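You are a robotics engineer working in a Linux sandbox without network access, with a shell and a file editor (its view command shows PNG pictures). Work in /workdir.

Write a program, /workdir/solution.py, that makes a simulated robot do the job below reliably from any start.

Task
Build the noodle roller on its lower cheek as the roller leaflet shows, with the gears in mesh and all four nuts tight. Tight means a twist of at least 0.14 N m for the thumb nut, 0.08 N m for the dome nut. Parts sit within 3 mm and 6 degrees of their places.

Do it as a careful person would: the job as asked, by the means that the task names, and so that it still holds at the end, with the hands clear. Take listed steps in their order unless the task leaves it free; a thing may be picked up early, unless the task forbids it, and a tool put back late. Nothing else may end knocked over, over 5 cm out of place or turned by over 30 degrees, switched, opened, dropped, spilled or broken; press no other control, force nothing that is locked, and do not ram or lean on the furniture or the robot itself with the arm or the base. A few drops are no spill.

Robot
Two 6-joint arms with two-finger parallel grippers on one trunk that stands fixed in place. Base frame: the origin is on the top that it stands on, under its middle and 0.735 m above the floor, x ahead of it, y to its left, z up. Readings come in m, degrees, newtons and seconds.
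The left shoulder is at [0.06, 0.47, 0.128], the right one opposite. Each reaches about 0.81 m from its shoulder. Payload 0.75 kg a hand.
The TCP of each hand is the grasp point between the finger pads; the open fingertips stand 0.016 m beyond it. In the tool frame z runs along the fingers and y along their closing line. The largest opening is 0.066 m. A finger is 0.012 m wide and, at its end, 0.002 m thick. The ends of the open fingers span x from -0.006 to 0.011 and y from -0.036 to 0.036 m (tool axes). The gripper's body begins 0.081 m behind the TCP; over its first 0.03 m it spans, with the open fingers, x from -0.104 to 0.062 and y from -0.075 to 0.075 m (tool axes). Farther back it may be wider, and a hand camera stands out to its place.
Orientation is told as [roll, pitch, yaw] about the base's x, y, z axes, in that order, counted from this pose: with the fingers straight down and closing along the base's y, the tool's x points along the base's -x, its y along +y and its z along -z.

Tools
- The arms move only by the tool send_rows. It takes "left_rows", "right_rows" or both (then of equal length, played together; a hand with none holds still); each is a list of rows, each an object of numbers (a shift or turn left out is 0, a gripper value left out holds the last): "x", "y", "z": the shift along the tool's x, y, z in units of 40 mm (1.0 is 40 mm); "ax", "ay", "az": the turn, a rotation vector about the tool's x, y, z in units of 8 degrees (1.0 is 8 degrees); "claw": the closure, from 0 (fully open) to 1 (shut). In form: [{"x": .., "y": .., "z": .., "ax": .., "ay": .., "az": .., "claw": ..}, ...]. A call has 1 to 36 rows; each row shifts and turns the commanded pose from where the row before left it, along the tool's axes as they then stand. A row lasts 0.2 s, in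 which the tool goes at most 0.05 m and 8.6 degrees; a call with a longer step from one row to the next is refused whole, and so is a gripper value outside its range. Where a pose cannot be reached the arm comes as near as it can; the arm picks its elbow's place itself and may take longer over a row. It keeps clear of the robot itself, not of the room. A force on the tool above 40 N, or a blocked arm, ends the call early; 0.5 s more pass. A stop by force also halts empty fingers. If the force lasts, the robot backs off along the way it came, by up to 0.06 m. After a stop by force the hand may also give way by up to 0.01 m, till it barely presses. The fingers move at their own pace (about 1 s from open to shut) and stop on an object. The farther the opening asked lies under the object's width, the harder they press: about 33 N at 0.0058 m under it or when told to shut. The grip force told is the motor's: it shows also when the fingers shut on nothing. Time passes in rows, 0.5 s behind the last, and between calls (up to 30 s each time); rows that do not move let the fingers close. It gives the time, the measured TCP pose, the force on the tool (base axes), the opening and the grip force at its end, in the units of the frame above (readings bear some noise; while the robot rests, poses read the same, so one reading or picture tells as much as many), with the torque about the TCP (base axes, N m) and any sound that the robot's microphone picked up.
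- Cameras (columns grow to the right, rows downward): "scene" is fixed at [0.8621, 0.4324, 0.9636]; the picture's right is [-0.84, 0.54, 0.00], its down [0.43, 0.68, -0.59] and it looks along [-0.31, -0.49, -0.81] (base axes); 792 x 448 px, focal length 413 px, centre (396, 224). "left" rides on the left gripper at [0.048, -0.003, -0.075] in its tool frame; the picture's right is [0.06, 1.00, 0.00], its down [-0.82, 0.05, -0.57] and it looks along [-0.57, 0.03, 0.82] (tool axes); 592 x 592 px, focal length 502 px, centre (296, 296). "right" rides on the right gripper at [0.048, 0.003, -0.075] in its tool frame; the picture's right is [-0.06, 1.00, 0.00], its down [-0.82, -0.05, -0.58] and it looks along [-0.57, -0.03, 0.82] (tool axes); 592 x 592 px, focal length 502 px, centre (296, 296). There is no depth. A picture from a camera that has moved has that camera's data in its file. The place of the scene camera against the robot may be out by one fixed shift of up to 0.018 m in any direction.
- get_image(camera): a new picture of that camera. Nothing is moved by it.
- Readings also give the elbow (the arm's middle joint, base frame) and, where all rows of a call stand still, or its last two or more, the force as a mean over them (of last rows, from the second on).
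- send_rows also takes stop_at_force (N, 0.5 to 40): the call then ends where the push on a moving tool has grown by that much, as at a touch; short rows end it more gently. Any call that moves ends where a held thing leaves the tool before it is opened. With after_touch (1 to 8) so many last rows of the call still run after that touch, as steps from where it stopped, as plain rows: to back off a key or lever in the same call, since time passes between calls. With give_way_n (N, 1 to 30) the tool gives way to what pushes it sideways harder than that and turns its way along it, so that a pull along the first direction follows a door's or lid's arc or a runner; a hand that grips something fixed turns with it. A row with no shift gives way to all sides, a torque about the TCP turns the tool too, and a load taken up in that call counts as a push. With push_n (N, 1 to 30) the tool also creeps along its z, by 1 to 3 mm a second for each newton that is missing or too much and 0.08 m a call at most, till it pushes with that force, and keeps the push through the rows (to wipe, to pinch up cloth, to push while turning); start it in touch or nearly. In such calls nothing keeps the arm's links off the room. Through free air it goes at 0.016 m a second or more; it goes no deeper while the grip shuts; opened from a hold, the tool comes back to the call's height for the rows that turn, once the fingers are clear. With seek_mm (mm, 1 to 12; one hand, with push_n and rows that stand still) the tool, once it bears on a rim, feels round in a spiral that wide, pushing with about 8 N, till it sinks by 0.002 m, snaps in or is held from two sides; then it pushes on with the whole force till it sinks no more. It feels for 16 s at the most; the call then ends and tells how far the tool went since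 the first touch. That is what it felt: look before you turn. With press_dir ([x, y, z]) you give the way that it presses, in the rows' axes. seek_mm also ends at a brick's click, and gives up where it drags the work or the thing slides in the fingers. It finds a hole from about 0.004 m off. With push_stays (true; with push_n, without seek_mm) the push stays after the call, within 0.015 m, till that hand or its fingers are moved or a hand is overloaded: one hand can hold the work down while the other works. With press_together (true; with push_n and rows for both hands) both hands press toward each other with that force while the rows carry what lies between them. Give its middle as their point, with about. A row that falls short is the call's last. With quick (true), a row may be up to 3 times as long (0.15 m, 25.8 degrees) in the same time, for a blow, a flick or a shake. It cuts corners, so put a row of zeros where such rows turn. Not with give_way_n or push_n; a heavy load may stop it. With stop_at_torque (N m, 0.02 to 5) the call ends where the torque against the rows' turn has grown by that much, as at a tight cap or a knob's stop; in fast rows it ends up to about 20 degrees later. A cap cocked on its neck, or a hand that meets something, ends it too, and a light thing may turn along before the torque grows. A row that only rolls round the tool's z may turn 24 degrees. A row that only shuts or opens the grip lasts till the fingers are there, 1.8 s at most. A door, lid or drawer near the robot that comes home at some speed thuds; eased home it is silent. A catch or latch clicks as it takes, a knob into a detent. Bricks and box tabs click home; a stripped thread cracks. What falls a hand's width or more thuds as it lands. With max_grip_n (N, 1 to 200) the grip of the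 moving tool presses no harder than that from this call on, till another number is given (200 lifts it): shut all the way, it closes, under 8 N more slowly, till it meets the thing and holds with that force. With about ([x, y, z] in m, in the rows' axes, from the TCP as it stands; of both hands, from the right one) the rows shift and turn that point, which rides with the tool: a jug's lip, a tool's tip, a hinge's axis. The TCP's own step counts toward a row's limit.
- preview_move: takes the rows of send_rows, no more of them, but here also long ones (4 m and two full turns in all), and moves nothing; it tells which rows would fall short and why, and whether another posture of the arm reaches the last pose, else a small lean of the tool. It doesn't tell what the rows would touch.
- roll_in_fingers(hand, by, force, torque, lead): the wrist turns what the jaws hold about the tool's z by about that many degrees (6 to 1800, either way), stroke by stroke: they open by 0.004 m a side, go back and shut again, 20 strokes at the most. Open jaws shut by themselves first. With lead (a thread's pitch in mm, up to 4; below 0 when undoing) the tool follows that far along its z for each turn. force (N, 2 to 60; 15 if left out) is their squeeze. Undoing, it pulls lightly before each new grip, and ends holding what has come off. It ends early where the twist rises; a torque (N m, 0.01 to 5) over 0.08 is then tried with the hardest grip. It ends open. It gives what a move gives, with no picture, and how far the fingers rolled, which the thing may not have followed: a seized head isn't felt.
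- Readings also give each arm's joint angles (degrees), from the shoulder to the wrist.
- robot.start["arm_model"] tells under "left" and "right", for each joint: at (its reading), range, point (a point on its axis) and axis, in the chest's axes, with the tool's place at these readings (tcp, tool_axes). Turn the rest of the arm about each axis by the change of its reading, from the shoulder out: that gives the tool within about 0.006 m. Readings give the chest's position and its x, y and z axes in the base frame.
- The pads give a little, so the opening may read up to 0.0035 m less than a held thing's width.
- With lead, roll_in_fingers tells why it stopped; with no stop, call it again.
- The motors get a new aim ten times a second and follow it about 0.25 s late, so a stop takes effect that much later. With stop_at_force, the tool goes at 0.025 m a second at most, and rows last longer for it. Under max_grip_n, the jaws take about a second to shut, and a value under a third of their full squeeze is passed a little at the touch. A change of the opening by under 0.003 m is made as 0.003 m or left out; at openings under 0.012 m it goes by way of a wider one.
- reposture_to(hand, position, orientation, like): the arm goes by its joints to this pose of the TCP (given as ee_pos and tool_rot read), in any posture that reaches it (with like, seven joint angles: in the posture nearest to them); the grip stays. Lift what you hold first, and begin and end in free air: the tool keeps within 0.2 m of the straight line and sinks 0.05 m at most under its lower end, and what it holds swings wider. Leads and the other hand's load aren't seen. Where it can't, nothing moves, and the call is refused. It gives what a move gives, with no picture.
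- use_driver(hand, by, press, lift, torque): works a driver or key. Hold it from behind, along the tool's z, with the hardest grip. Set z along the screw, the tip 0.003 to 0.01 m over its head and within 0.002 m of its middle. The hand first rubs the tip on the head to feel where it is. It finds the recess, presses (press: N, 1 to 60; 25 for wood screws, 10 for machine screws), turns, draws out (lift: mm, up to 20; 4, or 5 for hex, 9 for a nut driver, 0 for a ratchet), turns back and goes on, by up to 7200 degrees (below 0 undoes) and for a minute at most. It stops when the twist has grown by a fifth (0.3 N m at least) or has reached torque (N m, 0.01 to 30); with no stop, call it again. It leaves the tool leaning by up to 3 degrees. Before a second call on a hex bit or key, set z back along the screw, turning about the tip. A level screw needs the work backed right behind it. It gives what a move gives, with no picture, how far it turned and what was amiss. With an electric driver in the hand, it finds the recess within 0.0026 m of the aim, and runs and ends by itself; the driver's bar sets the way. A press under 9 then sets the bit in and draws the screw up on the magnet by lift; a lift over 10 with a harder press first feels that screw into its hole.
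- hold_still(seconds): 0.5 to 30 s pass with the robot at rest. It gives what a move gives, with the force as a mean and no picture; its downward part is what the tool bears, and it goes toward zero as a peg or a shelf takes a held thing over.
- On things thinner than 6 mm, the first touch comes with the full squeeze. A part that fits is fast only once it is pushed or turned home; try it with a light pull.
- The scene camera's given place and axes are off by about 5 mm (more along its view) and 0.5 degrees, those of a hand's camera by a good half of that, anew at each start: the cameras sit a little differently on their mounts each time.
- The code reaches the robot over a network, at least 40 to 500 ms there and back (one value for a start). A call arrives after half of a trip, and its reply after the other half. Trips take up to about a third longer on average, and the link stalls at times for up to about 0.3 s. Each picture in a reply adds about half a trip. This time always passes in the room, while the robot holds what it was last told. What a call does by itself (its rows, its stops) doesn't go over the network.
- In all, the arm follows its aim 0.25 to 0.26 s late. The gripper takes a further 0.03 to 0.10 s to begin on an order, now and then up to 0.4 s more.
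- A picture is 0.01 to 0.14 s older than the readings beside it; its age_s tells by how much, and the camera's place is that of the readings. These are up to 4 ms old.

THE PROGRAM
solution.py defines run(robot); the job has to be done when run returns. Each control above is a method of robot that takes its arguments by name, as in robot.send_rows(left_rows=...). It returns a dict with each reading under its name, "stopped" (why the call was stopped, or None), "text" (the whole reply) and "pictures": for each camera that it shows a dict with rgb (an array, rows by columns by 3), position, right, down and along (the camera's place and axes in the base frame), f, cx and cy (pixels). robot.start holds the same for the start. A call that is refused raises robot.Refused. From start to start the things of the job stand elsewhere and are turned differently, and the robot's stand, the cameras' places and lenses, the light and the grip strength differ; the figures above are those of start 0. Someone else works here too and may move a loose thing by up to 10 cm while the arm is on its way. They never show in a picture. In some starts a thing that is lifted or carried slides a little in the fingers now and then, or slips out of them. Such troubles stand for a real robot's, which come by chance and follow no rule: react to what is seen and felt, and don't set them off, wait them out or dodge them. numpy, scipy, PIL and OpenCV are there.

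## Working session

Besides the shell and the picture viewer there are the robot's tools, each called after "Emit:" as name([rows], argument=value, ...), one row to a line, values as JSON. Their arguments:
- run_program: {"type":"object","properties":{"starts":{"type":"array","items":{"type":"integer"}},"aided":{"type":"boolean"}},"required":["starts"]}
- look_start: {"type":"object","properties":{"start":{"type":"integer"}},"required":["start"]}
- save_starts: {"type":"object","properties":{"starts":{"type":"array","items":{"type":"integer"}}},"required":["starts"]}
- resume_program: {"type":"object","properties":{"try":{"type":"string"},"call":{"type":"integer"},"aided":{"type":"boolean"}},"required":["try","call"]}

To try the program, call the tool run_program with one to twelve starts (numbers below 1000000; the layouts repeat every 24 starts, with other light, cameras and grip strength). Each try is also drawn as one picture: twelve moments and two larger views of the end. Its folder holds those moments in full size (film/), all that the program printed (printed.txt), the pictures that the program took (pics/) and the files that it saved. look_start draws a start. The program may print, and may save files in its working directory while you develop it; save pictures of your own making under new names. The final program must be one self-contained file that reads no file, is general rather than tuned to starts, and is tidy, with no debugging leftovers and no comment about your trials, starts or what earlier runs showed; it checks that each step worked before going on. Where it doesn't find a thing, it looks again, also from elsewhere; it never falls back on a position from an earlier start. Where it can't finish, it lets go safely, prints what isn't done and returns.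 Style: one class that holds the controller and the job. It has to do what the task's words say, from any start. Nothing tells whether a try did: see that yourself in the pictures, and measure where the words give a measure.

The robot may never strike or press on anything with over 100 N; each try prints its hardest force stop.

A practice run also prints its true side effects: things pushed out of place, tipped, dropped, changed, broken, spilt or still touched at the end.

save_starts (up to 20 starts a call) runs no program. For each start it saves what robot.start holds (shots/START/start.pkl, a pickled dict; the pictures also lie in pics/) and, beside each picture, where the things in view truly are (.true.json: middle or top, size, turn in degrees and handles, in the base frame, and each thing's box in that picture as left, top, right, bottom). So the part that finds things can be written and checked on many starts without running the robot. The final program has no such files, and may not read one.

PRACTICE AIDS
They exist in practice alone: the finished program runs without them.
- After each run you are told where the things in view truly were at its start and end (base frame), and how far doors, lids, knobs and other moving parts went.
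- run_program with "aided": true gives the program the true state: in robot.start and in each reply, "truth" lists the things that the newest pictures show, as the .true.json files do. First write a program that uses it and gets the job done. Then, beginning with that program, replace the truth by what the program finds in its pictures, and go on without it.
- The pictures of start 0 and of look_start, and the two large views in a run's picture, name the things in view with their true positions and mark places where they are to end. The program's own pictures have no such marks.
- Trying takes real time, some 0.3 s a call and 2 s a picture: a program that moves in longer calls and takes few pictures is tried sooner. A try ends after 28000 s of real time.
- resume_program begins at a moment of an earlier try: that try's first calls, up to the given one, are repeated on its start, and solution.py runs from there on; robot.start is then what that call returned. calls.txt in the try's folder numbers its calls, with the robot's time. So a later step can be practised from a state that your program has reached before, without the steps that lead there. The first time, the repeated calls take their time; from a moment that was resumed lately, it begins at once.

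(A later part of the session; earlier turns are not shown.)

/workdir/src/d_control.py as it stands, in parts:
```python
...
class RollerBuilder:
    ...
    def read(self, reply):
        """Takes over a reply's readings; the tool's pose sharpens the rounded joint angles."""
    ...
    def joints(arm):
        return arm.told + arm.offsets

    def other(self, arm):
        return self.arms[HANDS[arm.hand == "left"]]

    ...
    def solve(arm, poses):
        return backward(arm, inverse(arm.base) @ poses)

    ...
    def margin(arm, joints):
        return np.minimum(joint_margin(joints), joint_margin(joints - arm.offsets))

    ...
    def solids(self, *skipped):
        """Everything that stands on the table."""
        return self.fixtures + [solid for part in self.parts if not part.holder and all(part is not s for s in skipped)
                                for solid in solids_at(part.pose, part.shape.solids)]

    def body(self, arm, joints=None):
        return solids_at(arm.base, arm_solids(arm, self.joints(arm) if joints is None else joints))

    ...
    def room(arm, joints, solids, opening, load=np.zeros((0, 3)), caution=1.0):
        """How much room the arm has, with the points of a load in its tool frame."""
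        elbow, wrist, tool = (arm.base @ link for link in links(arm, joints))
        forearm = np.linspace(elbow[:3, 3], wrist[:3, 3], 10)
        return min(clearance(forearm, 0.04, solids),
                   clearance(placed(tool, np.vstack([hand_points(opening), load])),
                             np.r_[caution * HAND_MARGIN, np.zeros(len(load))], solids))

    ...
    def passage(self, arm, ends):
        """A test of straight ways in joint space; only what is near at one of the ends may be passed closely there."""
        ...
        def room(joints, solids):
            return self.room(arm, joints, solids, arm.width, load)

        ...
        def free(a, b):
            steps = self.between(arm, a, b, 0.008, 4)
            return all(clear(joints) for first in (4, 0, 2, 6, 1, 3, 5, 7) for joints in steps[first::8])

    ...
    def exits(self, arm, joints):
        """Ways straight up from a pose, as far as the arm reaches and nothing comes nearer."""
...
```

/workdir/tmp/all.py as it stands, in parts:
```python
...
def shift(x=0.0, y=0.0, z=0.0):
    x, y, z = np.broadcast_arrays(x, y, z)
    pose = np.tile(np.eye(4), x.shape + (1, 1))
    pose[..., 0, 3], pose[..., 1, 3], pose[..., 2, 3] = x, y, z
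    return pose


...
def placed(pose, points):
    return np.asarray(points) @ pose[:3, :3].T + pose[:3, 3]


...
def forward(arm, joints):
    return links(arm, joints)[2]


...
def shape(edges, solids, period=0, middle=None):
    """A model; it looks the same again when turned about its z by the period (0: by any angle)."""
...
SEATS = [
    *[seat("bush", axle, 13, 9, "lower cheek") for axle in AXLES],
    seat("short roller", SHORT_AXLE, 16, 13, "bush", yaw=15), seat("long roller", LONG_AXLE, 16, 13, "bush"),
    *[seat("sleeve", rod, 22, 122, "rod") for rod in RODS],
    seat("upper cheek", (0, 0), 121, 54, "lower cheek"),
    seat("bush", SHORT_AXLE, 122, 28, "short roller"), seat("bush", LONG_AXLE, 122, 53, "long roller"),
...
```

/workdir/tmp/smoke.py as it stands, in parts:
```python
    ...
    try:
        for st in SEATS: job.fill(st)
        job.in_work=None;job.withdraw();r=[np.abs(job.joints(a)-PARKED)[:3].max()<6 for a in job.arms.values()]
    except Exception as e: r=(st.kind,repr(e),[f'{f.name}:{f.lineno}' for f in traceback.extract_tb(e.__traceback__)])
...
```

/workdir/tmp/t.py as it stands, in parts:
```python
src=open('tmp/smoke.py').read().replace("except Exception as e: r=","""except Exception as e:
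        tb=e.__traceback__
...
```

```bash
cd /workdir && cat src/c_vision.py
```

```text
# ---------------------------------------------------------------- pictures

def picture_pose(picture):
    axes = Rotation.from_matrix(np.array([picture["right"], picture["down"], picture["along"]]).T)
    return frame(axes.as_matrix(), picture["position"])


def make_view(picture, pose):
    rgb = np.ascontiguousarray(picture["rgb"], np.uint8)
    return Record(rgb=rgb, pose=pose, focal=picture["f"], centre=np.array([picture["cx"], picture["cy"]]) - 0.5,
                  free=np.ones(rgb.shape[:2], np.uint8), movers=[], blockers=[])


def project(view, points):
    local = (points - view.pose[:3, 3]) @ view.pose[:3, :3]
    return local[..., :2] / np.maximum(local[..., 2:], 5 * MM) * view.focal + view.centre


def sample(image, pixels, method=cv2.INTER_LINEAR):
    """The image's values at pixel places of any shape; zero outside of it."""
    if not pixels.size:
        return np.zeros(pixels.shape[:-1] + image.shape[2:], image.dtype)
    table = np.clip(pixels, -9, 9999).astype(np.float32).reshape(-1, pixels.shape[-2], 2)
    return cv2.remap(image, table, None, method).reshape(pixels.shape[:-1] + image.shape[2:])


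def in_sight(view, points, blockers=()):
    seen = sample(view.free, project(view, points), cv2.INTER_NEAREST) > 0
    seen[seen] = ~hidden(points[seen], view.pose[:3, 3], [*blockers, *view.blockers])
    return seen


def mask_fingers(view, mount, opening):
    camera = Record(pose=mount, focal=view.focal, centre=view.centre)
    finger = FINGER + (0, opening / 2, 0)
    for side in (-1, 1):
        for low, high in ((-0.035, 1), (-0.055, -0.03)):
            piece = finger[(finger[:, 2] > low) & (finger[:, 2] < high)] * (1, side, 1)
            cv2.fillConvexPoly(view.free, cv2.convexHull(project(camera, piece).round().astype(np.int32)), 0)
    view.free = cv2.erode(view.free, np.ones((11, 11)), borderValue=0)


def blurred(image, sigma):
    return cv2.GaussianBlur(image.astype(np.float32), (0, 0), sigma)


def light(view, sigma=0.8):
    """Colours on a linear scale, on which a blurred edge keeps its place."""
    return blurred(cv2.LUT(view.rgb, (np.arange(256, dtype=np.float32) / 255) ** 2.2), sigma)


def redness(view):
    red, green, blue = cv2.split(blurred(view.rgb, 0.8))
    return np.clip((red - 2 * green + blue) / (red + 30), 0, 0.3) / 0.3


def white_line(view):
    """How much brighter than the mat around it each pixel is."""
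    image = blurred(view.rgb, 0.8)
    red, green, blue = cv2.split(cv2.morphologyEx(image, cv2.MORPH_OPEN, np.ones((9, 9))))
    return blurred(np.log((image[..., 2] + 20) / (blue + 20)) * ((red < 1.1 * green) & (blue > 0.7 * green)), 1.2)


def outline_in(view, edges, pose, blockers=(), rim_only=False):
    """Those edge samples of a model that show in a view, with their pixels and outward normals."""
    sight = placed(inverse(pose), view.pose[:3, 3]) - edges[:, :3]
    first, second = (sight * edges[:, 6:9]).sum(1) > 0, (sight * edges[:, 9:12]).sum(1) > 0
    rim = first != second
    shown = np.flatnonzero(rim if rim_only else rim | (first & (edges[:, 12] > 0)))
    shown = shown[in_sight(view, placed(pose, edges[shown, :3]), blockers)]
    edges = edges[shown]
    points = placed(pose, edges[:, :3])
    pixels = project(view, points)
    along = project(view, placed(pose, edges[:, :3] + edges[:, 3:6] * edges[:, 13:])) - pixels
    normals = unit(along[:, ::-1] * (1, -1))
    outward = project(view, placed(pose, edges[:, :3] + (edges[:, 6:9] + edges[:, 9:12]) * MM)) - pixels
    normals[(normals * outward).sum(1) < 0] *= -1
    return Record(points=points, pixels=pixels, normals=normals, lengths=norm(along))


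def snap(image, outline, reach, ridge=False):
    """For each sample, how far along its normal the nearest strong edge (or ridge) lies, and its strength."""
    steps = np.arange(-reach - 1, reach + 1.1, 0.5)
    profile = sample(image, outline.pixels[:, None] + outline.normals[:, None] * steps[:, None], cv2.INTER_CUBIC)
    response = profile[:, 1:-1] if ridge else profile[:, :-2] - profile[:, 2:]
    if response.ndim == 3:
        response = norm(response / (profile.mean(1, keepdims=True) + 0.012))
    before, here, after = response[:, :-2], response[:, 1:-1], response[:, 2:]
    peaks = np.maximum(here, 0) * ((here >= before) & (here > after))
    best = (np.sqrt(peaks) * np.exp(-(steps[2:-2] / reach) ** 2)).argmax(1)
    rows = np.arange(len(best))
    before, here, after = before[rows, best], here[rows, best], after[rows, best]
    fine = 0.25 * (before - after) / np.minimum(before - 2 * here + after, -1e-6)
    return steps[best + 2] + np.clip(fine, -0.25, 0.25), peaks[rows, best]


def fit_motions(freedoms, measure, reaches):
    """The motions that bring models onto measured edges, and the information gained about them.

    Each freedom is a pivot frame and how far things may turn about (degrees) and move along (mm) its axes.
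    measure(motions, reach) yields (view, outline, offsets, weights, numbers of the motions that move the outline).
    """
    spreads = np.array([spread for _, spread in freedoms]) * np.repeat([np.radians(1), MM], 3)
    prior, change = np.diag(1 / spreads.ravel() ** 2), np.zeros(spreads.shape)
    motions, information = [np.eye(4)] * len(freedoms), None
    for reach in reaches:
        slopes, offsets, weights = [np.zeros((0, change.size))], [[]], [[]]
        for view, outline, offset, weight, movers in measure(motions, reach):
            local = (outline.points - view.pose[:3, 3]) @ view.pose[:3, :3]
            pull = np.c_[outline.normals, -(outline.normals * local[:, :2]).sum(1) / local[:, 2]]
            pull = (pull * view.focal / local[:, 2:]) @ view.pose[:3, :3].T
            slopes.append(np.zeros((len(pull), change.size)))
            for k in movers:
                axes, origin = freedoms[k][0][:3, :3], freedoms[k][0][:3, 3]
                levers = (outline.points - origin) @ axes - change[k, 3:]
                slopes[-1][:, 6 * k:6 * k + 6] = np.c_[np.cross(levers, pull @ axes), pull @ axes]
            offsets.append(offset)
            weights.append(weight)
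        slopes, offsets, weights = np.vstack(slopes), np.concatenate(offsets), np.concatenate(weights)
        step = np.zeros(change.size)
        for scale in reach * np.array([1, 0.5, 0.3, 0.25]):
            trust = weights / (1 + ((offsets - slopes @ step) / scale) ** 2) ** 2 / (0.5 * reach) ** 2
            information = slopes.T @ (slopes * trust[:, None])
            step = np.linalg.solve(information + prior, slopes.T @ (trust * offsets) - prior @ change.ravel())
        change += step.reshape(change.shape)
        motions = [pivot @ twist(part) @ inverse(pivot) for (pivot, _), part in zip(freedoms, change)]
    return motions, information


def slide(image, outline, reach, step):
    """The pixel shift at which the image falls off most across an outline, and the sum of that fall."""
    shifts = np.stack(grid(*[np.arange(-reach, reach + 1, step)] * 2), 1)[:, None]
    across = outline.normals * step
    fall = sample(image, outline.pixels - across + shifts) - sample(image, outline.pixels + across + shifts)
    best = fall.sum(1).argmax()
    return shifts[best, 0], fall[best].sum()


def locate_camera(view, cheeks, blockers, doubt):
    """The camera's pose by the board's white line and the cheeks, with its information in the camera's axes.

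    doubt is how many degrees the view's pose may be off.
    """
    red, line, crisp = redness(view), white_line(view), light(view)[..., 0] * 3
    cheek_edges = np.vstack([np.c_[placed(pose, CHEEK[:, :3]), (CHEEK[:, 3:12].reshape(-1, 3) @ pose[:3, :3].T)
                                   .reshape(-1, 9), CHEEK[:, 12:]] for pose in cheeks])
    board = np.eye(4)
    if doubt > 2:
        soft, wide = blurred(red, 3), Record(**{**vars(view), "free": np.ones_like(view.free)})
        for reach, step in ((120, 5), (20, 2)):
            trials = []
            for roll in (-7.5, -5, -2.5, 0, 2.5, 5, 7.5):
                rolled = view.pose @ spin("z", roll) @ inverse(view.pose) @ board
                (right, down), score = slide(soft, outline_in(wide, cheek_edges, rolled), reach, step)
                aside = twist(np.r_[-down, right, 0, 0, 0, 0] / (1.06 * view.focal))
                trials.append((score, view.pose @ aside @ inverse(view.pose) @ rolled))
            board = max(trials, key=lambda trial: trial[0])[1]

    def measure(motions, reach):
        pose = motions[0] @ board
        outline = outline_in(view, cheek_edges, pose, solids_at(pose, blockers), rim_only=reach < 10)
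        offsets, strength = snap(red if reach > 3 else crisp, outline, reach)
        yield view, outline, offsets, np.clip(strength / 0.1, 0, 1) ** 2, [0]
        if reach < 10:
            outline = outline_in(view, BOARD_LINE, pose, solids_at(pose, blockers))
            offsets, strength = snap(line, outline, 4 * reach if reach > 5 else reach, ridge=True)
            yield view, outline, offsets, np.clip(strength / 0.15, 0, 1) ** 2 * (strength > 0.04), [0]

    reaches = (14, 10, 10, 9, 9, 6, 5, 3, 2, 2) if doubt > 2 else (9, 9, 6, 5, 3, 2, 2)
    (motion,), information = fit_motions([(view.pose, [doubt] * 3 + [4 * doubt] * 3)], measure, reaches)
    return inverse(motion @ board) @ view.pose, information


CHEEK = np.array(CHEEK_EDGES)


def locate_mount(views, mount):
    """Where the camera truly sits on the hand, from the open fingertips in its pictures."""
    samples = []
    for side in (-1, 1):
        near, far = (FINGERTIP / MM + (x, side * FULL_OPENING / MM / 2, 0) for x in (5.1, -5.1))
        for a, b, out in ((near, far, (0, -side, 0)), (far, far + (-4.6, side * 0.5, -20), (0, -side, 0)),
                          (near, near + FINGER_RIDGE * (1, side, 1), (1, 0, 0))):
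            samples += edge(a, b, out, out, True, 0.6)
    samples = np.array(samples)
    camera = Record(pose=mount, focal=views[0].focal, centre=views[0].centre)
    darkness = -3 * np.sqrt(np.mean([light(view)[..., 1] for view in views], axis=0))

    def outline_at(pose):
        pixels = project(camera, placed(pose, samples[:, :3]))
        normals = unit(project(camera, placed(pose, samples[:, :3] + samples[:, 3:6] * MM)) - pixels)[:, ::-1] * (1, -1)
        outward = project(camera, placed(pose, samples[:, :3] + samples[:, 6:9] * MM)) - pixels
        normals *= np.sign((normals * outward).sum(1))[:, None]
        return Record(points=placed(pose, samples[:, :3]), pixels=pixels, normals=normals)

    def measure(motions, reach):
        outline = outline_at(motions[0] @ guess)
        offsets, strength = snap(darkness, outline, reach)
        yield camera, outline, offsets, np.clip(strength / 0.1, 0, 1) ** 2, [0]

    soft, trials = blurred(darkness, 3), []
    for depth in np.arange(-12, 13, 2) * MM:
        (right, down), score = slide(soft, outline_at(shift(*mount[:3, 2] * depth)), 60, 4)
        trials.append((score, *mount[:3, :3] @ (right * 0.1 / camera.focal, down * 0.1 / camera.focal, depth)))
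    guess = shift(*max(trials)[1:])
    (motion,), _ = fit_motions([(shift(*FINGERTIP), [0.01, 0.01, 0.4, 5, 5, 5])], measure, (14, 8, 4, 2, 2))
    return inverse(motion @ guess) @ mount


FINGER_RIDGE = np.array([2.6, 5.3, -12])


def plan_view(view, image, height, xs, ys):
    """The image as seen from above, on a level plane."""
    x, y = np.meshgrid(xs, ys, indexing="ij")
    return sample(image, project(view, np.stack([x, y, height + 0 * x], -1)))


def find_board(view):
    """The board's pose in the frame of the scene camera's given pose, and how well it matches (0 to 1)."""
    cell = 4 * MM
    xs, ys = np.arange(0.05, 1.0, cell), np.arange(-0.72, 0.72, cell)
    red, green, blue = cv2.split(blurred(view.rgb, 0.8))
    mat = plan_view(view, np.clip((1.17 - red / (green + 1)) * 8, 0, 1) * (green > 35), BOARD_TOP, xs, ys)
    paint = plan_view(view, redness(view), 0.028, xs, ys)
    best = (-np.inf, None)
    for yaw in np.arange(-24, 24.1, 1.5):
        def drawn(*outlines):
            image = np.zeros((121, 221), np.float32)
            for outline in outlines:
                cells = (outline - (85, 0)) @ spin("z", yaw)[:2, :2].T * MM / cell + (60, 110)
                cv2.fillPoly(image, [(cells[:, ::-1] * 8).round().astype(np.int32)], 1, shift=3)
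            return image

        cheeks = drawn(*[CHEEK_OUTLINE + place[:2] for kind, place in KIT_PLACES if "cheek" in kind])
        score = (cv2.matchTemplate(paint, cheeks, cv2.TM_CCOEFF_NORMED)
                 + cv2.matchTemplate(mat, drawn(rectangle(-70, 240, -370, 370)) - cheeks, cv2.TM_CCOEFF_NORMED)) / 2
        row, column = np.unravel_index(score.argmax(), score.shape)
        if score[row, column] > best[0]:
            best = score[row, column], shift(xs[row + 60], ys[column + 110]) @ spin("z", yaw) @ shift(-85 * MM)
    return best[1], best[0]


def find_leaflet(view):
    """The pose of the leaflet that leans behind the board."""
    red, _, blue = cv2.split(blurred(view.rgb, 1))
    paper = blurred(np.clip(blue / (red + 1) - 0.55, 0, 0.25) * np.clip(blue / 60 - 1, 0, 1), 1.5)
    edges, best = LEAFLET.edges, (-np.inf, None)
    inward = np.cross(edges[:, 3:6], (0, 0, 1)) * 5 * MM
    x, y = grid(np.arange(-0.22, -0.08, 3 * MM), np.arange(-0.12, 0.12, 4 * MM))
    places = np.c_[x, y, 0 * x][:, None]
    for yaw in range(-20, 21):
        pose = spin("z", yaw) @ spin("y", LEAFLET_SLOPE)
        inside, outside = (sample(paper, project(view, placed(pose, edges[:, :3] + sign * inward) + places))
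                           for sign in (1, -1))
        score = (inside - outside).sum(1)
        if score.max() > best[0]:
            best = score.max(), shift(*places[score.argmax(), 0]) @ pose
    return best[1], best[0]


def closeups(views, point, radius, sharpness):
    """Cut-outs round a point, at no more than so many pixels to the millimetre, the nearest first."""
    found = []
    for view in sorted(views, key=lambda view: norm(point - view.pose[:3, 3])):
        depth = placed(inverse(view.pose), point)[2]
        if depth < 0.03:
            continue
        middle, half = project(view, point), 1.2 * radius * view.focal / depth + 8
        (left, top), (right, bottom) = np.clip([middle - half, middle + half], 0, view.free.shape[::-1]).astype(int)
        free = view.free[top:bottom, left:right]
        if min(free.shape) < 16 or free.sum() < 0.15 * min(4 * half ** 2, view.free.size):
            continue
        zoom = min(1.0, sharpness * depth / MM / view.focal)
        rgb, free = (cv2.resize(image, None, fx=zoom, fy=zoom, interpolation=cv2.INTER_AREA)
                     for image in (view.rgb[top:bottom, left:right], free))
        found.append(Record(rgb=rgb, free=free, pose=view.pose, focal=view.focal * zoom,
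                            centre=(view.centre - (left, top) + 0.5) * zoom - 0.5,
                            movers=view.movers, blockers=view.blockers))
        found[-1].light = light(found[-1])
    return found


def varied(views, point, count):
    """So many views of a point that are near to it and differ in their direction."""
    chosen = []

    def worth(view):
        ray = view.pose[:3, 3] - point
        novelty = min([norm(unit(ray) - unit(other.pose[:3, 3] - point)) for other in chosen], default=1)
        return np.sqrt(novelty) / norm(ray)

    while len(chosen) < min(count, len(views)):
        chosen.append(max(views, key=worth))
    return chosen


def fit_bodies(bodies, freedoms, views, reaches, blockers):
    """The motions that bring bodies (shape, pose, numbers of its motions) onto the edges in the close-ups."""
    def measure(motions, reach):
        for view in views:
            poses = [moved(pose, motions, movers + view.movers) for _, pose, movers in bodies]
            solids = [solid for body, pose in zip(bodies, poses) for solid in solids_at(pose, body[0].solids)]
            for (shape, _, movers), pose in zip(bodies, poses):
                outline = outline_in(view, shape.edges, pose, [*solids, *blockers])
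                offsets, strength = snap(view.light, outline, reach)
                weights = np.clip(strength / 0.2, 0, 1) ** 2 * np.clip(outline.lengths / 4, 0, 1)
                yield view, outline, offsets, weights, movers + view.movers

    return fit_motions(freedoms, measure, reaches)[0]


def moved(pose, motions, movers):
    for k in movers:
        pose = motions[k] @ pose
    return pose


def fit_shape(shape, pose, views, spread, reaches, blockers=(), pivot=None):
    """The pose at which a part's edges meet those in the close-ups."""
    pivot = shift(*placed(pose, shape.middle)) if pivot is None else pivot
    return fit_bodies([(shape, pose, [0])], [(pivot, spread)], views, reaches, blockers)[0] @ pose


def agreement(shape, pose, views, blockers=()):
    """The share of a part's outline that the close-ups confirm."""
    solids, confirmed, total = solids_at(pose, shape.solids) + list(blockers), 0.0, 15.0
    for view in views:
        outline = outline_in(view, shape.edges, pose, solids)
        offsets, strength = snap(view.light, outline, 3)
        confirmed += outline.lengths @ (np.exp(-(offsets / 1.2) ** 2) * np.clip(strength / 0.15 - 0.1, 0, 1))
        total += outline.lengths.sum()
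    return confirmed / total


# ---------------------------------------------------------------- finding loose parts

def ramp(values, low, high):
    return np.clip((values - low) / (high - low), 0, 1)


def colour_logs(view):
    """Red against green, green against blue, and brightness."""
    red, green, blue = cv2.split(np.log(light(view, 1.2) + 0.002))
    return cv2.merge([red - green, green - blue, green])


def mat_colour(view, blockers):
    x, y = grid(np.arange(-0.05, 0.22, 0.01), np.arange(-0.35, 0.35, 0.01))
    points = np.c_[x, y, np.full_like(x, BOARD_TOP)]
    logs = sample(colour_logs(view), project(view, points[in_sight(view, points, blockers)]))
    return np.r_[np.median(logs[:, :2], axis=0), np.percentile(logs[:, 2], 75)] if len(logs) > 100 else None


def tints(view):
    """How much each pixel looks like each material, judged against the mat."""
    warm, yellow, bright = cv2.split(colour_logs(view) - view.mat.astype(np.float32))
    neutral = ramp(warm - 1.2 * yellow, 0.1, 0.24) * ramp(warm, 0.15, 0.25) * ramp(warm, 0.65, 0.55)
    dark = ramp(warm, 0.2, 0.3) * ramp(bright, -0.7, -1.1) * (warm < 1.1) * (yellow < 1.0)
    ground = cv2.morphologyEx(np.where(view.free, blurred(yellow, 3), 9), cv2.MORPH_OPEN, np.ones((111, 111)))
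    maps = {"brass": ramp(yellow, 0.7, 1.4) * ramp(yellow - ground, 0.4, 0.9) * (bright > -1.6),
            "black": np.maximum(neutral * ramp(bright, 0.1, -0.3), dark),
            "white": neutral * ramp(bright, 0, 0.5), "steel": neutral * ramp(bright, -0.7, -0.3), "red": ramp(warm, 1.1, 1.4)}
    return {name: cv2.morphologyEx(image, cv2.MORPH_OPEN, np.ones((3, 3) if name == "brass" else (9, 9)))
            for name, image in maps.items()}


def tint_peaks(views, blockers):
    """For each material, the lone spots just above the bench where the views agree on it, by falling strength."""
    cell = 4 * MM
    xs, ys = np.arange(-0.23, 0.39, cell), np.arange(-0.54, 0.54, cell)
    x, y = grid(xs, ys)
    outside = distances(np.c_[x, y, 0 * x], BOARD).reshape(len(xs), len(ys))
    height = 0.021 - BOARD_TOP * ramp(outside, 0, 0.02)
    points, seen, sums = np.c_[x, y, height.ravel()], 0, {}
    large = [solid for solid in blockers if solid.half.max() > 0.03]
    for view in views:
        sight = norm(points - view.pose[:3, 3]) < 0.52
        sight[sight] = in_sight(view, points[sight], large)
        sight = sight.reshape(len(xs), len(ys))
        seen = seen + sight
        for name, image in tints(view).items():
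            sums[name] = sums.get(name, 0) + sight * plan_view(view, image, height, xs, ys)
    disc, peaks = cv2.getStructuringElement(cv2.MORPH_ELLIPSE, (17, 17)), {}
    for name, total in sums.items():
        expanse = cv2.morphologyEx(np.uint8(blurred((total + 0.01) / (seen + 0.01), 1) > 0.15), cv2.MORPH_OPEN, disc)
        share = blurred((total / (seen + 0.5)) ** 2 * (1 - cv2.dilate(expanse, np.ones((3, 3)))), 1.6)
        share *= np.exp(-outside / 0.05)
        tops = np.flatnonzero((share == cv2.dilate(share, np.ones((7, 7)))) & (share > 0.01))
        peaks[name] = [(share.flat[top], points[top]) for top in sorted(tops, key=share.item, reverse=True)]
    return peaks


def edge_windows(view, half):
    """For eight directions and every pixel, the edge strength in the window round that pixel."""
    image = np.log(view.light + 0.012)
    right, down = cv2.Sobel(image, -1, 1, 0) / 8, cv2.Sobel(image, -1, 0, 1) / 8
    angles = np.arange(8) * np.pi / 8
    across = [norm(right * np.cos(angle) + down * np.sin(angle)) for angle in angles]
    maps = [np.maximum(across[k] - 1.5 * across[k - 4], 0) for k in range(8)]
    maps = [image / (image + 0.12) for image in maps]
    maps = np.array([blurred(image, 0.9) - 0.7 * blurred(image, 3) - 0.06 for image in maps]) * view.free
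    maps = np.pad(maps, ((0, 0), (half, half), (half, half)))
    return np.lib.stride_tricks.sliding_window_view(maps, (2 * half + 1,) * 2, axis=(1, 2))


def search(shape, attitudes, views, place, reach, blockers):
    """The pose of a part that lies near a place in one of these attitudes, and the share of its outline seen."""
    views = varied([view for view in views if in_sight(view, place[None] + (0, 0, 8 * MM), blockers)[0]], place, 5)
    coarse, half = closeups(views[:4], place, shape.radius + reach, 1.4), int(1.4 * reach / MM) + 12
    if not coarse:
        return None, 0.0
    windows = [edge_windows(view, half) for view in coarse]
    steps = np.arange(-reach, reach + MM, 1.5 * MM)
    inside = distances(place * (1, 1, 0), block((-80, -380, -99), (250, 380, 99))) < -reach
    shifts = np.stack(grid(steps, steps, np.linspace(BOARD_TOP, 0, 1 if inside else 6) - BOARD_TOP / 2), 1)
    cells = [np.clip(np.round(project(view, place + shifts) - project(view, place)), -half, half).astype(int) + half
             for view in coarse]
    guesses = []
    for attitude in attitudes:
        pose = resting(shape, attitude, (*place[:2], BOARD_TOP / 2))
        score = np.zeros(len(shifts))
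        for view, window, cell in zip(coarse, windows, cells):
            outline = outline_in(view, shape.edges, pose, solids_at(pose, shape.solids[:4]))
            columns, rows = np.round(outline.pixels).astype(int).T
            seen = window[np.round(heading(outline.normals) / 22.5).astype(int) % 8, rows, columns]
            score += np.tensordot(outline.lengths.astype(np.float32), seen, 1)[cell[:, 1], cell[:, 0]]
        guesses.append((score.max(), shift(*shifts[score.argmax()]) @ pose))
    guesses = [pose for _, pose in sorted(guesses, key=lambda guess: -guess[0])]
    tilts = [round(float(tilt_of(pose))) for pose in guesses]
    guesses = [pose for rank, pose in enumerate(guesses) if tilts[:rank].count(tilts[rank]) < 2][:14]
    guesses = [fit_shape(shape, pose, coarse, [10, 10, 10, 3, 3, 3], (4, 3, 3, 2)) for pose in guesses]
    guesses.sort(key=lambda pose: -agreement(shape, pose, coarse, blockers))
    return best_fit(shape, guesses[:3], closeups(views, place, shape.radius + reach, 1.6), blockers)


def best_fit(shape, guesses, views, blockers):
    """Fits a resting part from each guess, and then from the best one's look-alikes."""
    def fitted(guess):
        pose = fit_shape(shape, guess, views, [8, 8, 8, 3, 3, 3], (4, 3, 2, 2), blockers)
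        share = agreement(shape, pose, views, blockers)
        afloat = abs(clearance(placed(pose, shape.edges[:, :3]), 0, blockers)) / MM
        trust = 1 - 0.25 * ramp(afloat, 1.2, 3.5)
        return share * trust, pose

    best = max(map(fitted, guesses), key=lambda fit: fit[0])
    centred = best[1] @ shift(*shape.middle)
    turns = {0: [spin("x", 180)], 90: [spin("z", 30), spin("z", 60)], 360: []}[shape.period]
    alike = [centred @ turn @ shift(*-shape.middle) @ shift(z=lift) for turn in turns
             for lift in ([0] if shape.period else [0, -4 * MM, -8 * MM])]
    best = max([best, *map(fitted, alike)], key=lambda fit: fit[0])
    return best[1], best[0]


def at_rest(shape, pose):
    """A fitted pose, set exactly level on the board or the table where it nearly is so."""
    middle, tilt = placed(pose, shape.middle), tilt_of(pose)
    reversible = shape is SHAPES["gear"] or shape is SHAPES["upper cheek"] or shape is SHAPES["sleeve"]
    if reversible and pose[2, 2] < pose[0, 2] / 3 - 1e-6:
        return at_rest(shape, pose @ shift(z=2 * shape.middle[2]) @ spin("x", 180))
    if not shape.period:
        pose = shift(*middle) @ spin("z", heading(pose[:3, 2])) @ spin("y", tilt) @ shift(*-shape.middle)
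    level = shift(*middle) @ spin("z", yaw_of(pose)) @ spin("x", 180 * (tilt > 90)) @ shift(*-shape.middle)
    for ground in (0, BOARD_TOP):
        drop = placed(level, shape.edges[:, :3])[:, 2].min() - ground
        if abs(wrapped(tilt, 180)) < 9 and abs(drop) < 1.5 * MM:
            return shift(z=-drop) @ level
    return pose


def resting(shape, attitude, place):
    """The pose of a part that rests in an attitude with its middle over a place."""
    pose = attitude @ shift(*-shape.middle)
    return shift(*place) @ shift(z=-placed(pose, shape.edges[:, :3])[:, 2].min()) @ pose


def round_attitudes(tilts, phases=(0,)):
    return [spin("z", azimuth) @ spin("y", tilt) @ spin("z", phase) for tilt in tilts for phase in phases
            for azimuth in np.linspace(0, 360, 1 + int(27 * np.sin(np.radians(tilt))), endpoint=False)]


def long_attitudes(leans, step=6):
    return [spin("z", yaw) @ spin("y", pitch) @ spin("x", roll) for pitch, roll in leans for yaw in range(0, 360, step)]


ANY_WAY = [round_attitudes([0, 180]), round_attitudes(range(15, 180, 15))]
CRANK_UP = long_attitudes([(12, 0), (0, 0), (26, 0)])
CRANK_OVER = long_attitudes([(pitch, roll) for pitch in (-12, 0, 12) for roll in (-95, 95)] + [(-12, 0)])
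LYING = [long_attitudes([(90, 0)], 4), long_attitudes([(82, 0), (98, 0)], 4)]
ATTITUDES = {
    "bush": ANY_WAY, "dome nut": ANY_WAY, "thumb nut": ANY_WAY, "crank": [CRANK_UP, CRANK_OVER],
    "gear": [round_attitudes([0], (0, 7.5, 15, 22.5)), round_attitudes([15, 30, 45, 60, 75, 90], (0, 10, 20))],
    "sleeve": [[np.eye(4)] + LYING[0][:45], LYING[1][:90]], "short roller": LYING, "long roller": LYING,
    "upper cheek": [long_attitudes([(0, 0)], 3), long_attitudes([(10, 0), (-10, 0), (0, 8), (0, -8)])],
}
MATERIALS = {"red": ["upper cheek"], "white": ["gear"], "black": ["sleeve", "thumb nut"], "brass": ["bush", "dome nut"],
             "steel": ["crank", "long roller", "short roller"]}
ON_SIDE = long_attitudes([(90, 0)], 30)
RESTS = {**dict.fromkeys(["bush", "thumb nut", "dome nut", "sleeve", "gear"], [np.eye(4)] + ON_SIDE),
         "crank": long_attitudes([(11, 0), (0, 89), (0, -89)], 30),
         "short roller": ON_SIDE, "long roller": ON_SIDE, "upper cheek": [np.eye(4)]}
```

```bash
cd /workdir && cat dev/fake.py; python3 - <<'E'
t=open('tmp/smoke.py').read()
t=t.replace("    try:\n        for st in SEATS","""    r0=job.route
    def route(arm,goal):
        try: return r0(arm,goal)
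        except Trouble:
            ends=np.array([job.joints(arm),goal]);free=job.passage(arm,ends)
            load=placed(arm.held.grip,arm.held.shape.points) if arm.held else np.zeros((0,3))
            for e in ends:
                print('end',arm.hand,e,(arm.base@forward(arm,e))[:3,3]*1e3,(arm.base@forward(arm,e))[:3,2],'exits',len(job.exits(arm,e)),'margin',job.margin(arm,e),'room',job.room(arm,e,job.solids(),arm.width,load)*1e3,job.room(arm,e,job.body(job.other(arm)),arm.width,load)*1e3)
                for h in job.solve(arm,shift(z=np.arange(1,6)*.01)@arm.base@forward(arm,e)): print('    ',h,'%.1f %.1f %.1f'%(job.margin(arm,h),job.room(arm,h,job.solids(),arm.width,load)*1e3,job.room(arm,h,job.body(job.other(arm)),arm.width,load)*1e3),free(e,h))
            raise
    job.route=route
    try:
        for st in SEATS""")
open('tmp/smoke.py','w').write(t)
E
export OMP_NUM_THREADS=1; (timeout 500 python3 tmp/smoke.py 4 20 > tmp/o1 2>&1 & timeout 500 python3 tmp/smoke.py 12 14 > tmp/o2 2>&1; wait); cat tmp/o1 tmp/o2
```

```text
exec(open('/workdir/dev/lib.py').read())
rng=np.random.default_rng(0)
def fake(job):
    job.n=0
    for a in job.arms.values(): a.tb=rng.uniform(.75,1.3,6);a.b0=rng.normal(0,[.08,.2,.2,.07,.1,.07]);a.told=PARKED.copy();a.in_step=True;a.friction=np.zeros((6,2));a.doubt=FRICTION_DOUBT
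    def send(arm,aims,**k):
        job.n+=1;N=twist(np.r_[rng.normal(0,np.radians(.15),3),rng.normal(0,.0004,3)])
        for A in aims:
            c=backward(arm,A@N);g=jacobian(arm,c,(0,0,-.1))[5];c=c-LEAD-LEAD_PER_LEVER*g-arm.b0;b=arm.tb*(DEAD_BAND-BAND_PER_LEVER*g);arm.told=np.clip(arm.told,c-b,c+b)
    job.send=send
end left [ 60.94  52.96  41.57  34.25  34.71 137.86] [ -35.37 -243.5   128.74] [ 0.15 -0.83 -0.53] exits 3 margin 14.037116963194293 room 15.0 -14.94871853524029
     [ 60.94  52.72  40.12  32.94  36.12 139.47] 13.1 15.0 -14.9 False
     [ 60.94  52.58  38.47  31.66  37.63 141.06] 11.5 15.0 -15.6 False
     [ 60.94  52.58  36.58  30.43  39.26 142.64] 9.6 15.0 -15.6 False
     [ 60.94  52.73  34.38  29.22  41.03 144.22] 7.4 15.0 -14.2 False
     [ 60.94  53.08  31.79  28.03  43.   145.82] 4.8 15.0 -13.3 False
end left [26.43 16.24 80.61 57.62 75.37 91.29] [  1.18  70.67 252.78] [-0.15 -0.83 -0.54] exits 7 margin 46.62799212202597 room 15.0 15.0
     [26.43 16.03 79.   57.23 76.35 92.87] 45.6 15.0 15.0 True
     [26.43 15.89 77.3  56.87 77.36 94.47] 44.6 15.0 15.0 True
     [26.43 15.8  75.5  56.53 78.39 96.07] 43.6 15.0 15.0 True
     [26.43 15.79 73.61 56.22 79.44 97.68] 42.6 15.0 15.0 True
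     [26.43 15.85 71.62 55.94 80.52 99.32] 41.5 15.0 15.0 True
4 ('sleeve', "Trouble('the left arm finds no free way')", ['<module>:41', 'fill:1944', 'insert:1769', 'travel:1222', 'route:31', 'route:1219']) calls 104 sim 230s cpu 43s
end left [ 54.45  45.28  53.79  38.75  36.65 130.64] [ -37.05 -183.72  130.69] [ 0.13 -0.8  -0.59] exits 1 margin 20.025260567577334 room 13.53595548394982 -5.929920850126783
     [ 54.45  44.88  52.61  37.47  37.9  132.25] 21.3 15.0 -7.0 False
     [ 54.45  44.54  51.31  36.24  39.21 133.83] 22.2 15.0 -12.5 False
     [ 54.45  44.28  49.86  35.05  40.59 135.38] 22.5 15.0 -13.0 False
     [ 54.45  44.11  48.27  33.91  42.05 136.89] 21.3 15.0 -10.9 False
     [ 54.45  44.03  46.51  32.82  43.59 138.38] 19.5 15.0 -14.5 False
end left [ 28.9   44.83  30.79  50.81  84.93 111.88] [ 59.1    6.27 254.2 ] [-0.14 -0.8  -0.59] exits 1 margin 3.7898006824800206 room 15.0 15.0
     [ 28.9   46.63  25.4   50.62  87.21 114.66] -1.6 15.0 15.0 True
     [ 28.9   50.96  14.92  50.55  91.11 119.41] -12.1 15.0 15.0 True
     [ 28.9   51.94  11.23  50.62  92.83 121.51] -15.8 15.0 15.0 True
     [ 28.9   51.11  11.23  50.65  93.36 122.15] -15.8 15.0 15.0 True
     [ 28.9   50.29  11.23  50.69  93.88 122.79] -15.8 15.0 15.0 True
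20 ('sleeve', "Trouble('the left arm finds no free way')", ['<module>:41', 'fill:1944', 'insert:1769', 'travel:1222', 'route:31', 'route:1219']) calls 69 sim 152s cpu 32s
12 [np.True_, np.True_] calls 436 sim 1176s cpu 52s
end left [ 59.6   51.83  40.87  18.39  37.92 156.82] [ -37.86 -244.46  128.87] [ 0.13 -0.77 -0.62] exits 1 margin 13.870352744908175 room 15.0 -12.958666655273767
     [ 59.6   51.71  39.19  17.69  39.63 157.71] 12.2 15.0 -14.8 False
     [ 59.6   51.71  37.28  17.03  41.46 158.59] 10.3 15.0 -14.8 False
     [ 59.6   51.87  35.06  16.38  43.43 159.46] 8.1 15.0 -15.5 False
     [ 59.6   52.23  32.46  15.75  45.58 160.35] 5.5 15.0 -14.7 False
     [ 59.6   52.86  29.32  15.12  48.   161.26] 2.3 15.0 -16.4 False
end left [25.4  10.75 85.25 51.3  76.95 92.85] [  1.92  69.27 254.83] [-0.27 -0.73 -0.63] exits 8 margin 45.05263855795651 room 15.0 15.0
     [25.4  10.57 83.57 50.98 78.11 94.33] 43.9 15.0 15.0 True
     [25.4  10.46 81.81 50.69 79.29 95.81] 42.7 15.0 15.0 True
     [25.4  10.42 79.96 50.43 80.49 97.29] 41.5 15.0 15.0 True
     [25.4  10.44 78.03 50.2  81.72 98.79] 40.3 15.0 15.0 True
     [ 25.4   10.53  75.99  50.    82.97 100.29] 39.0 15.0 15.0 True
14 ('sleeve', "Trouble('the left arm finds no free way')", ['<module>:41', 'fill:1944', 'insert:1769', 'travel:1222', 'route:31', 'route:1219']) calls 117 sim 233s cpu 37s
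```

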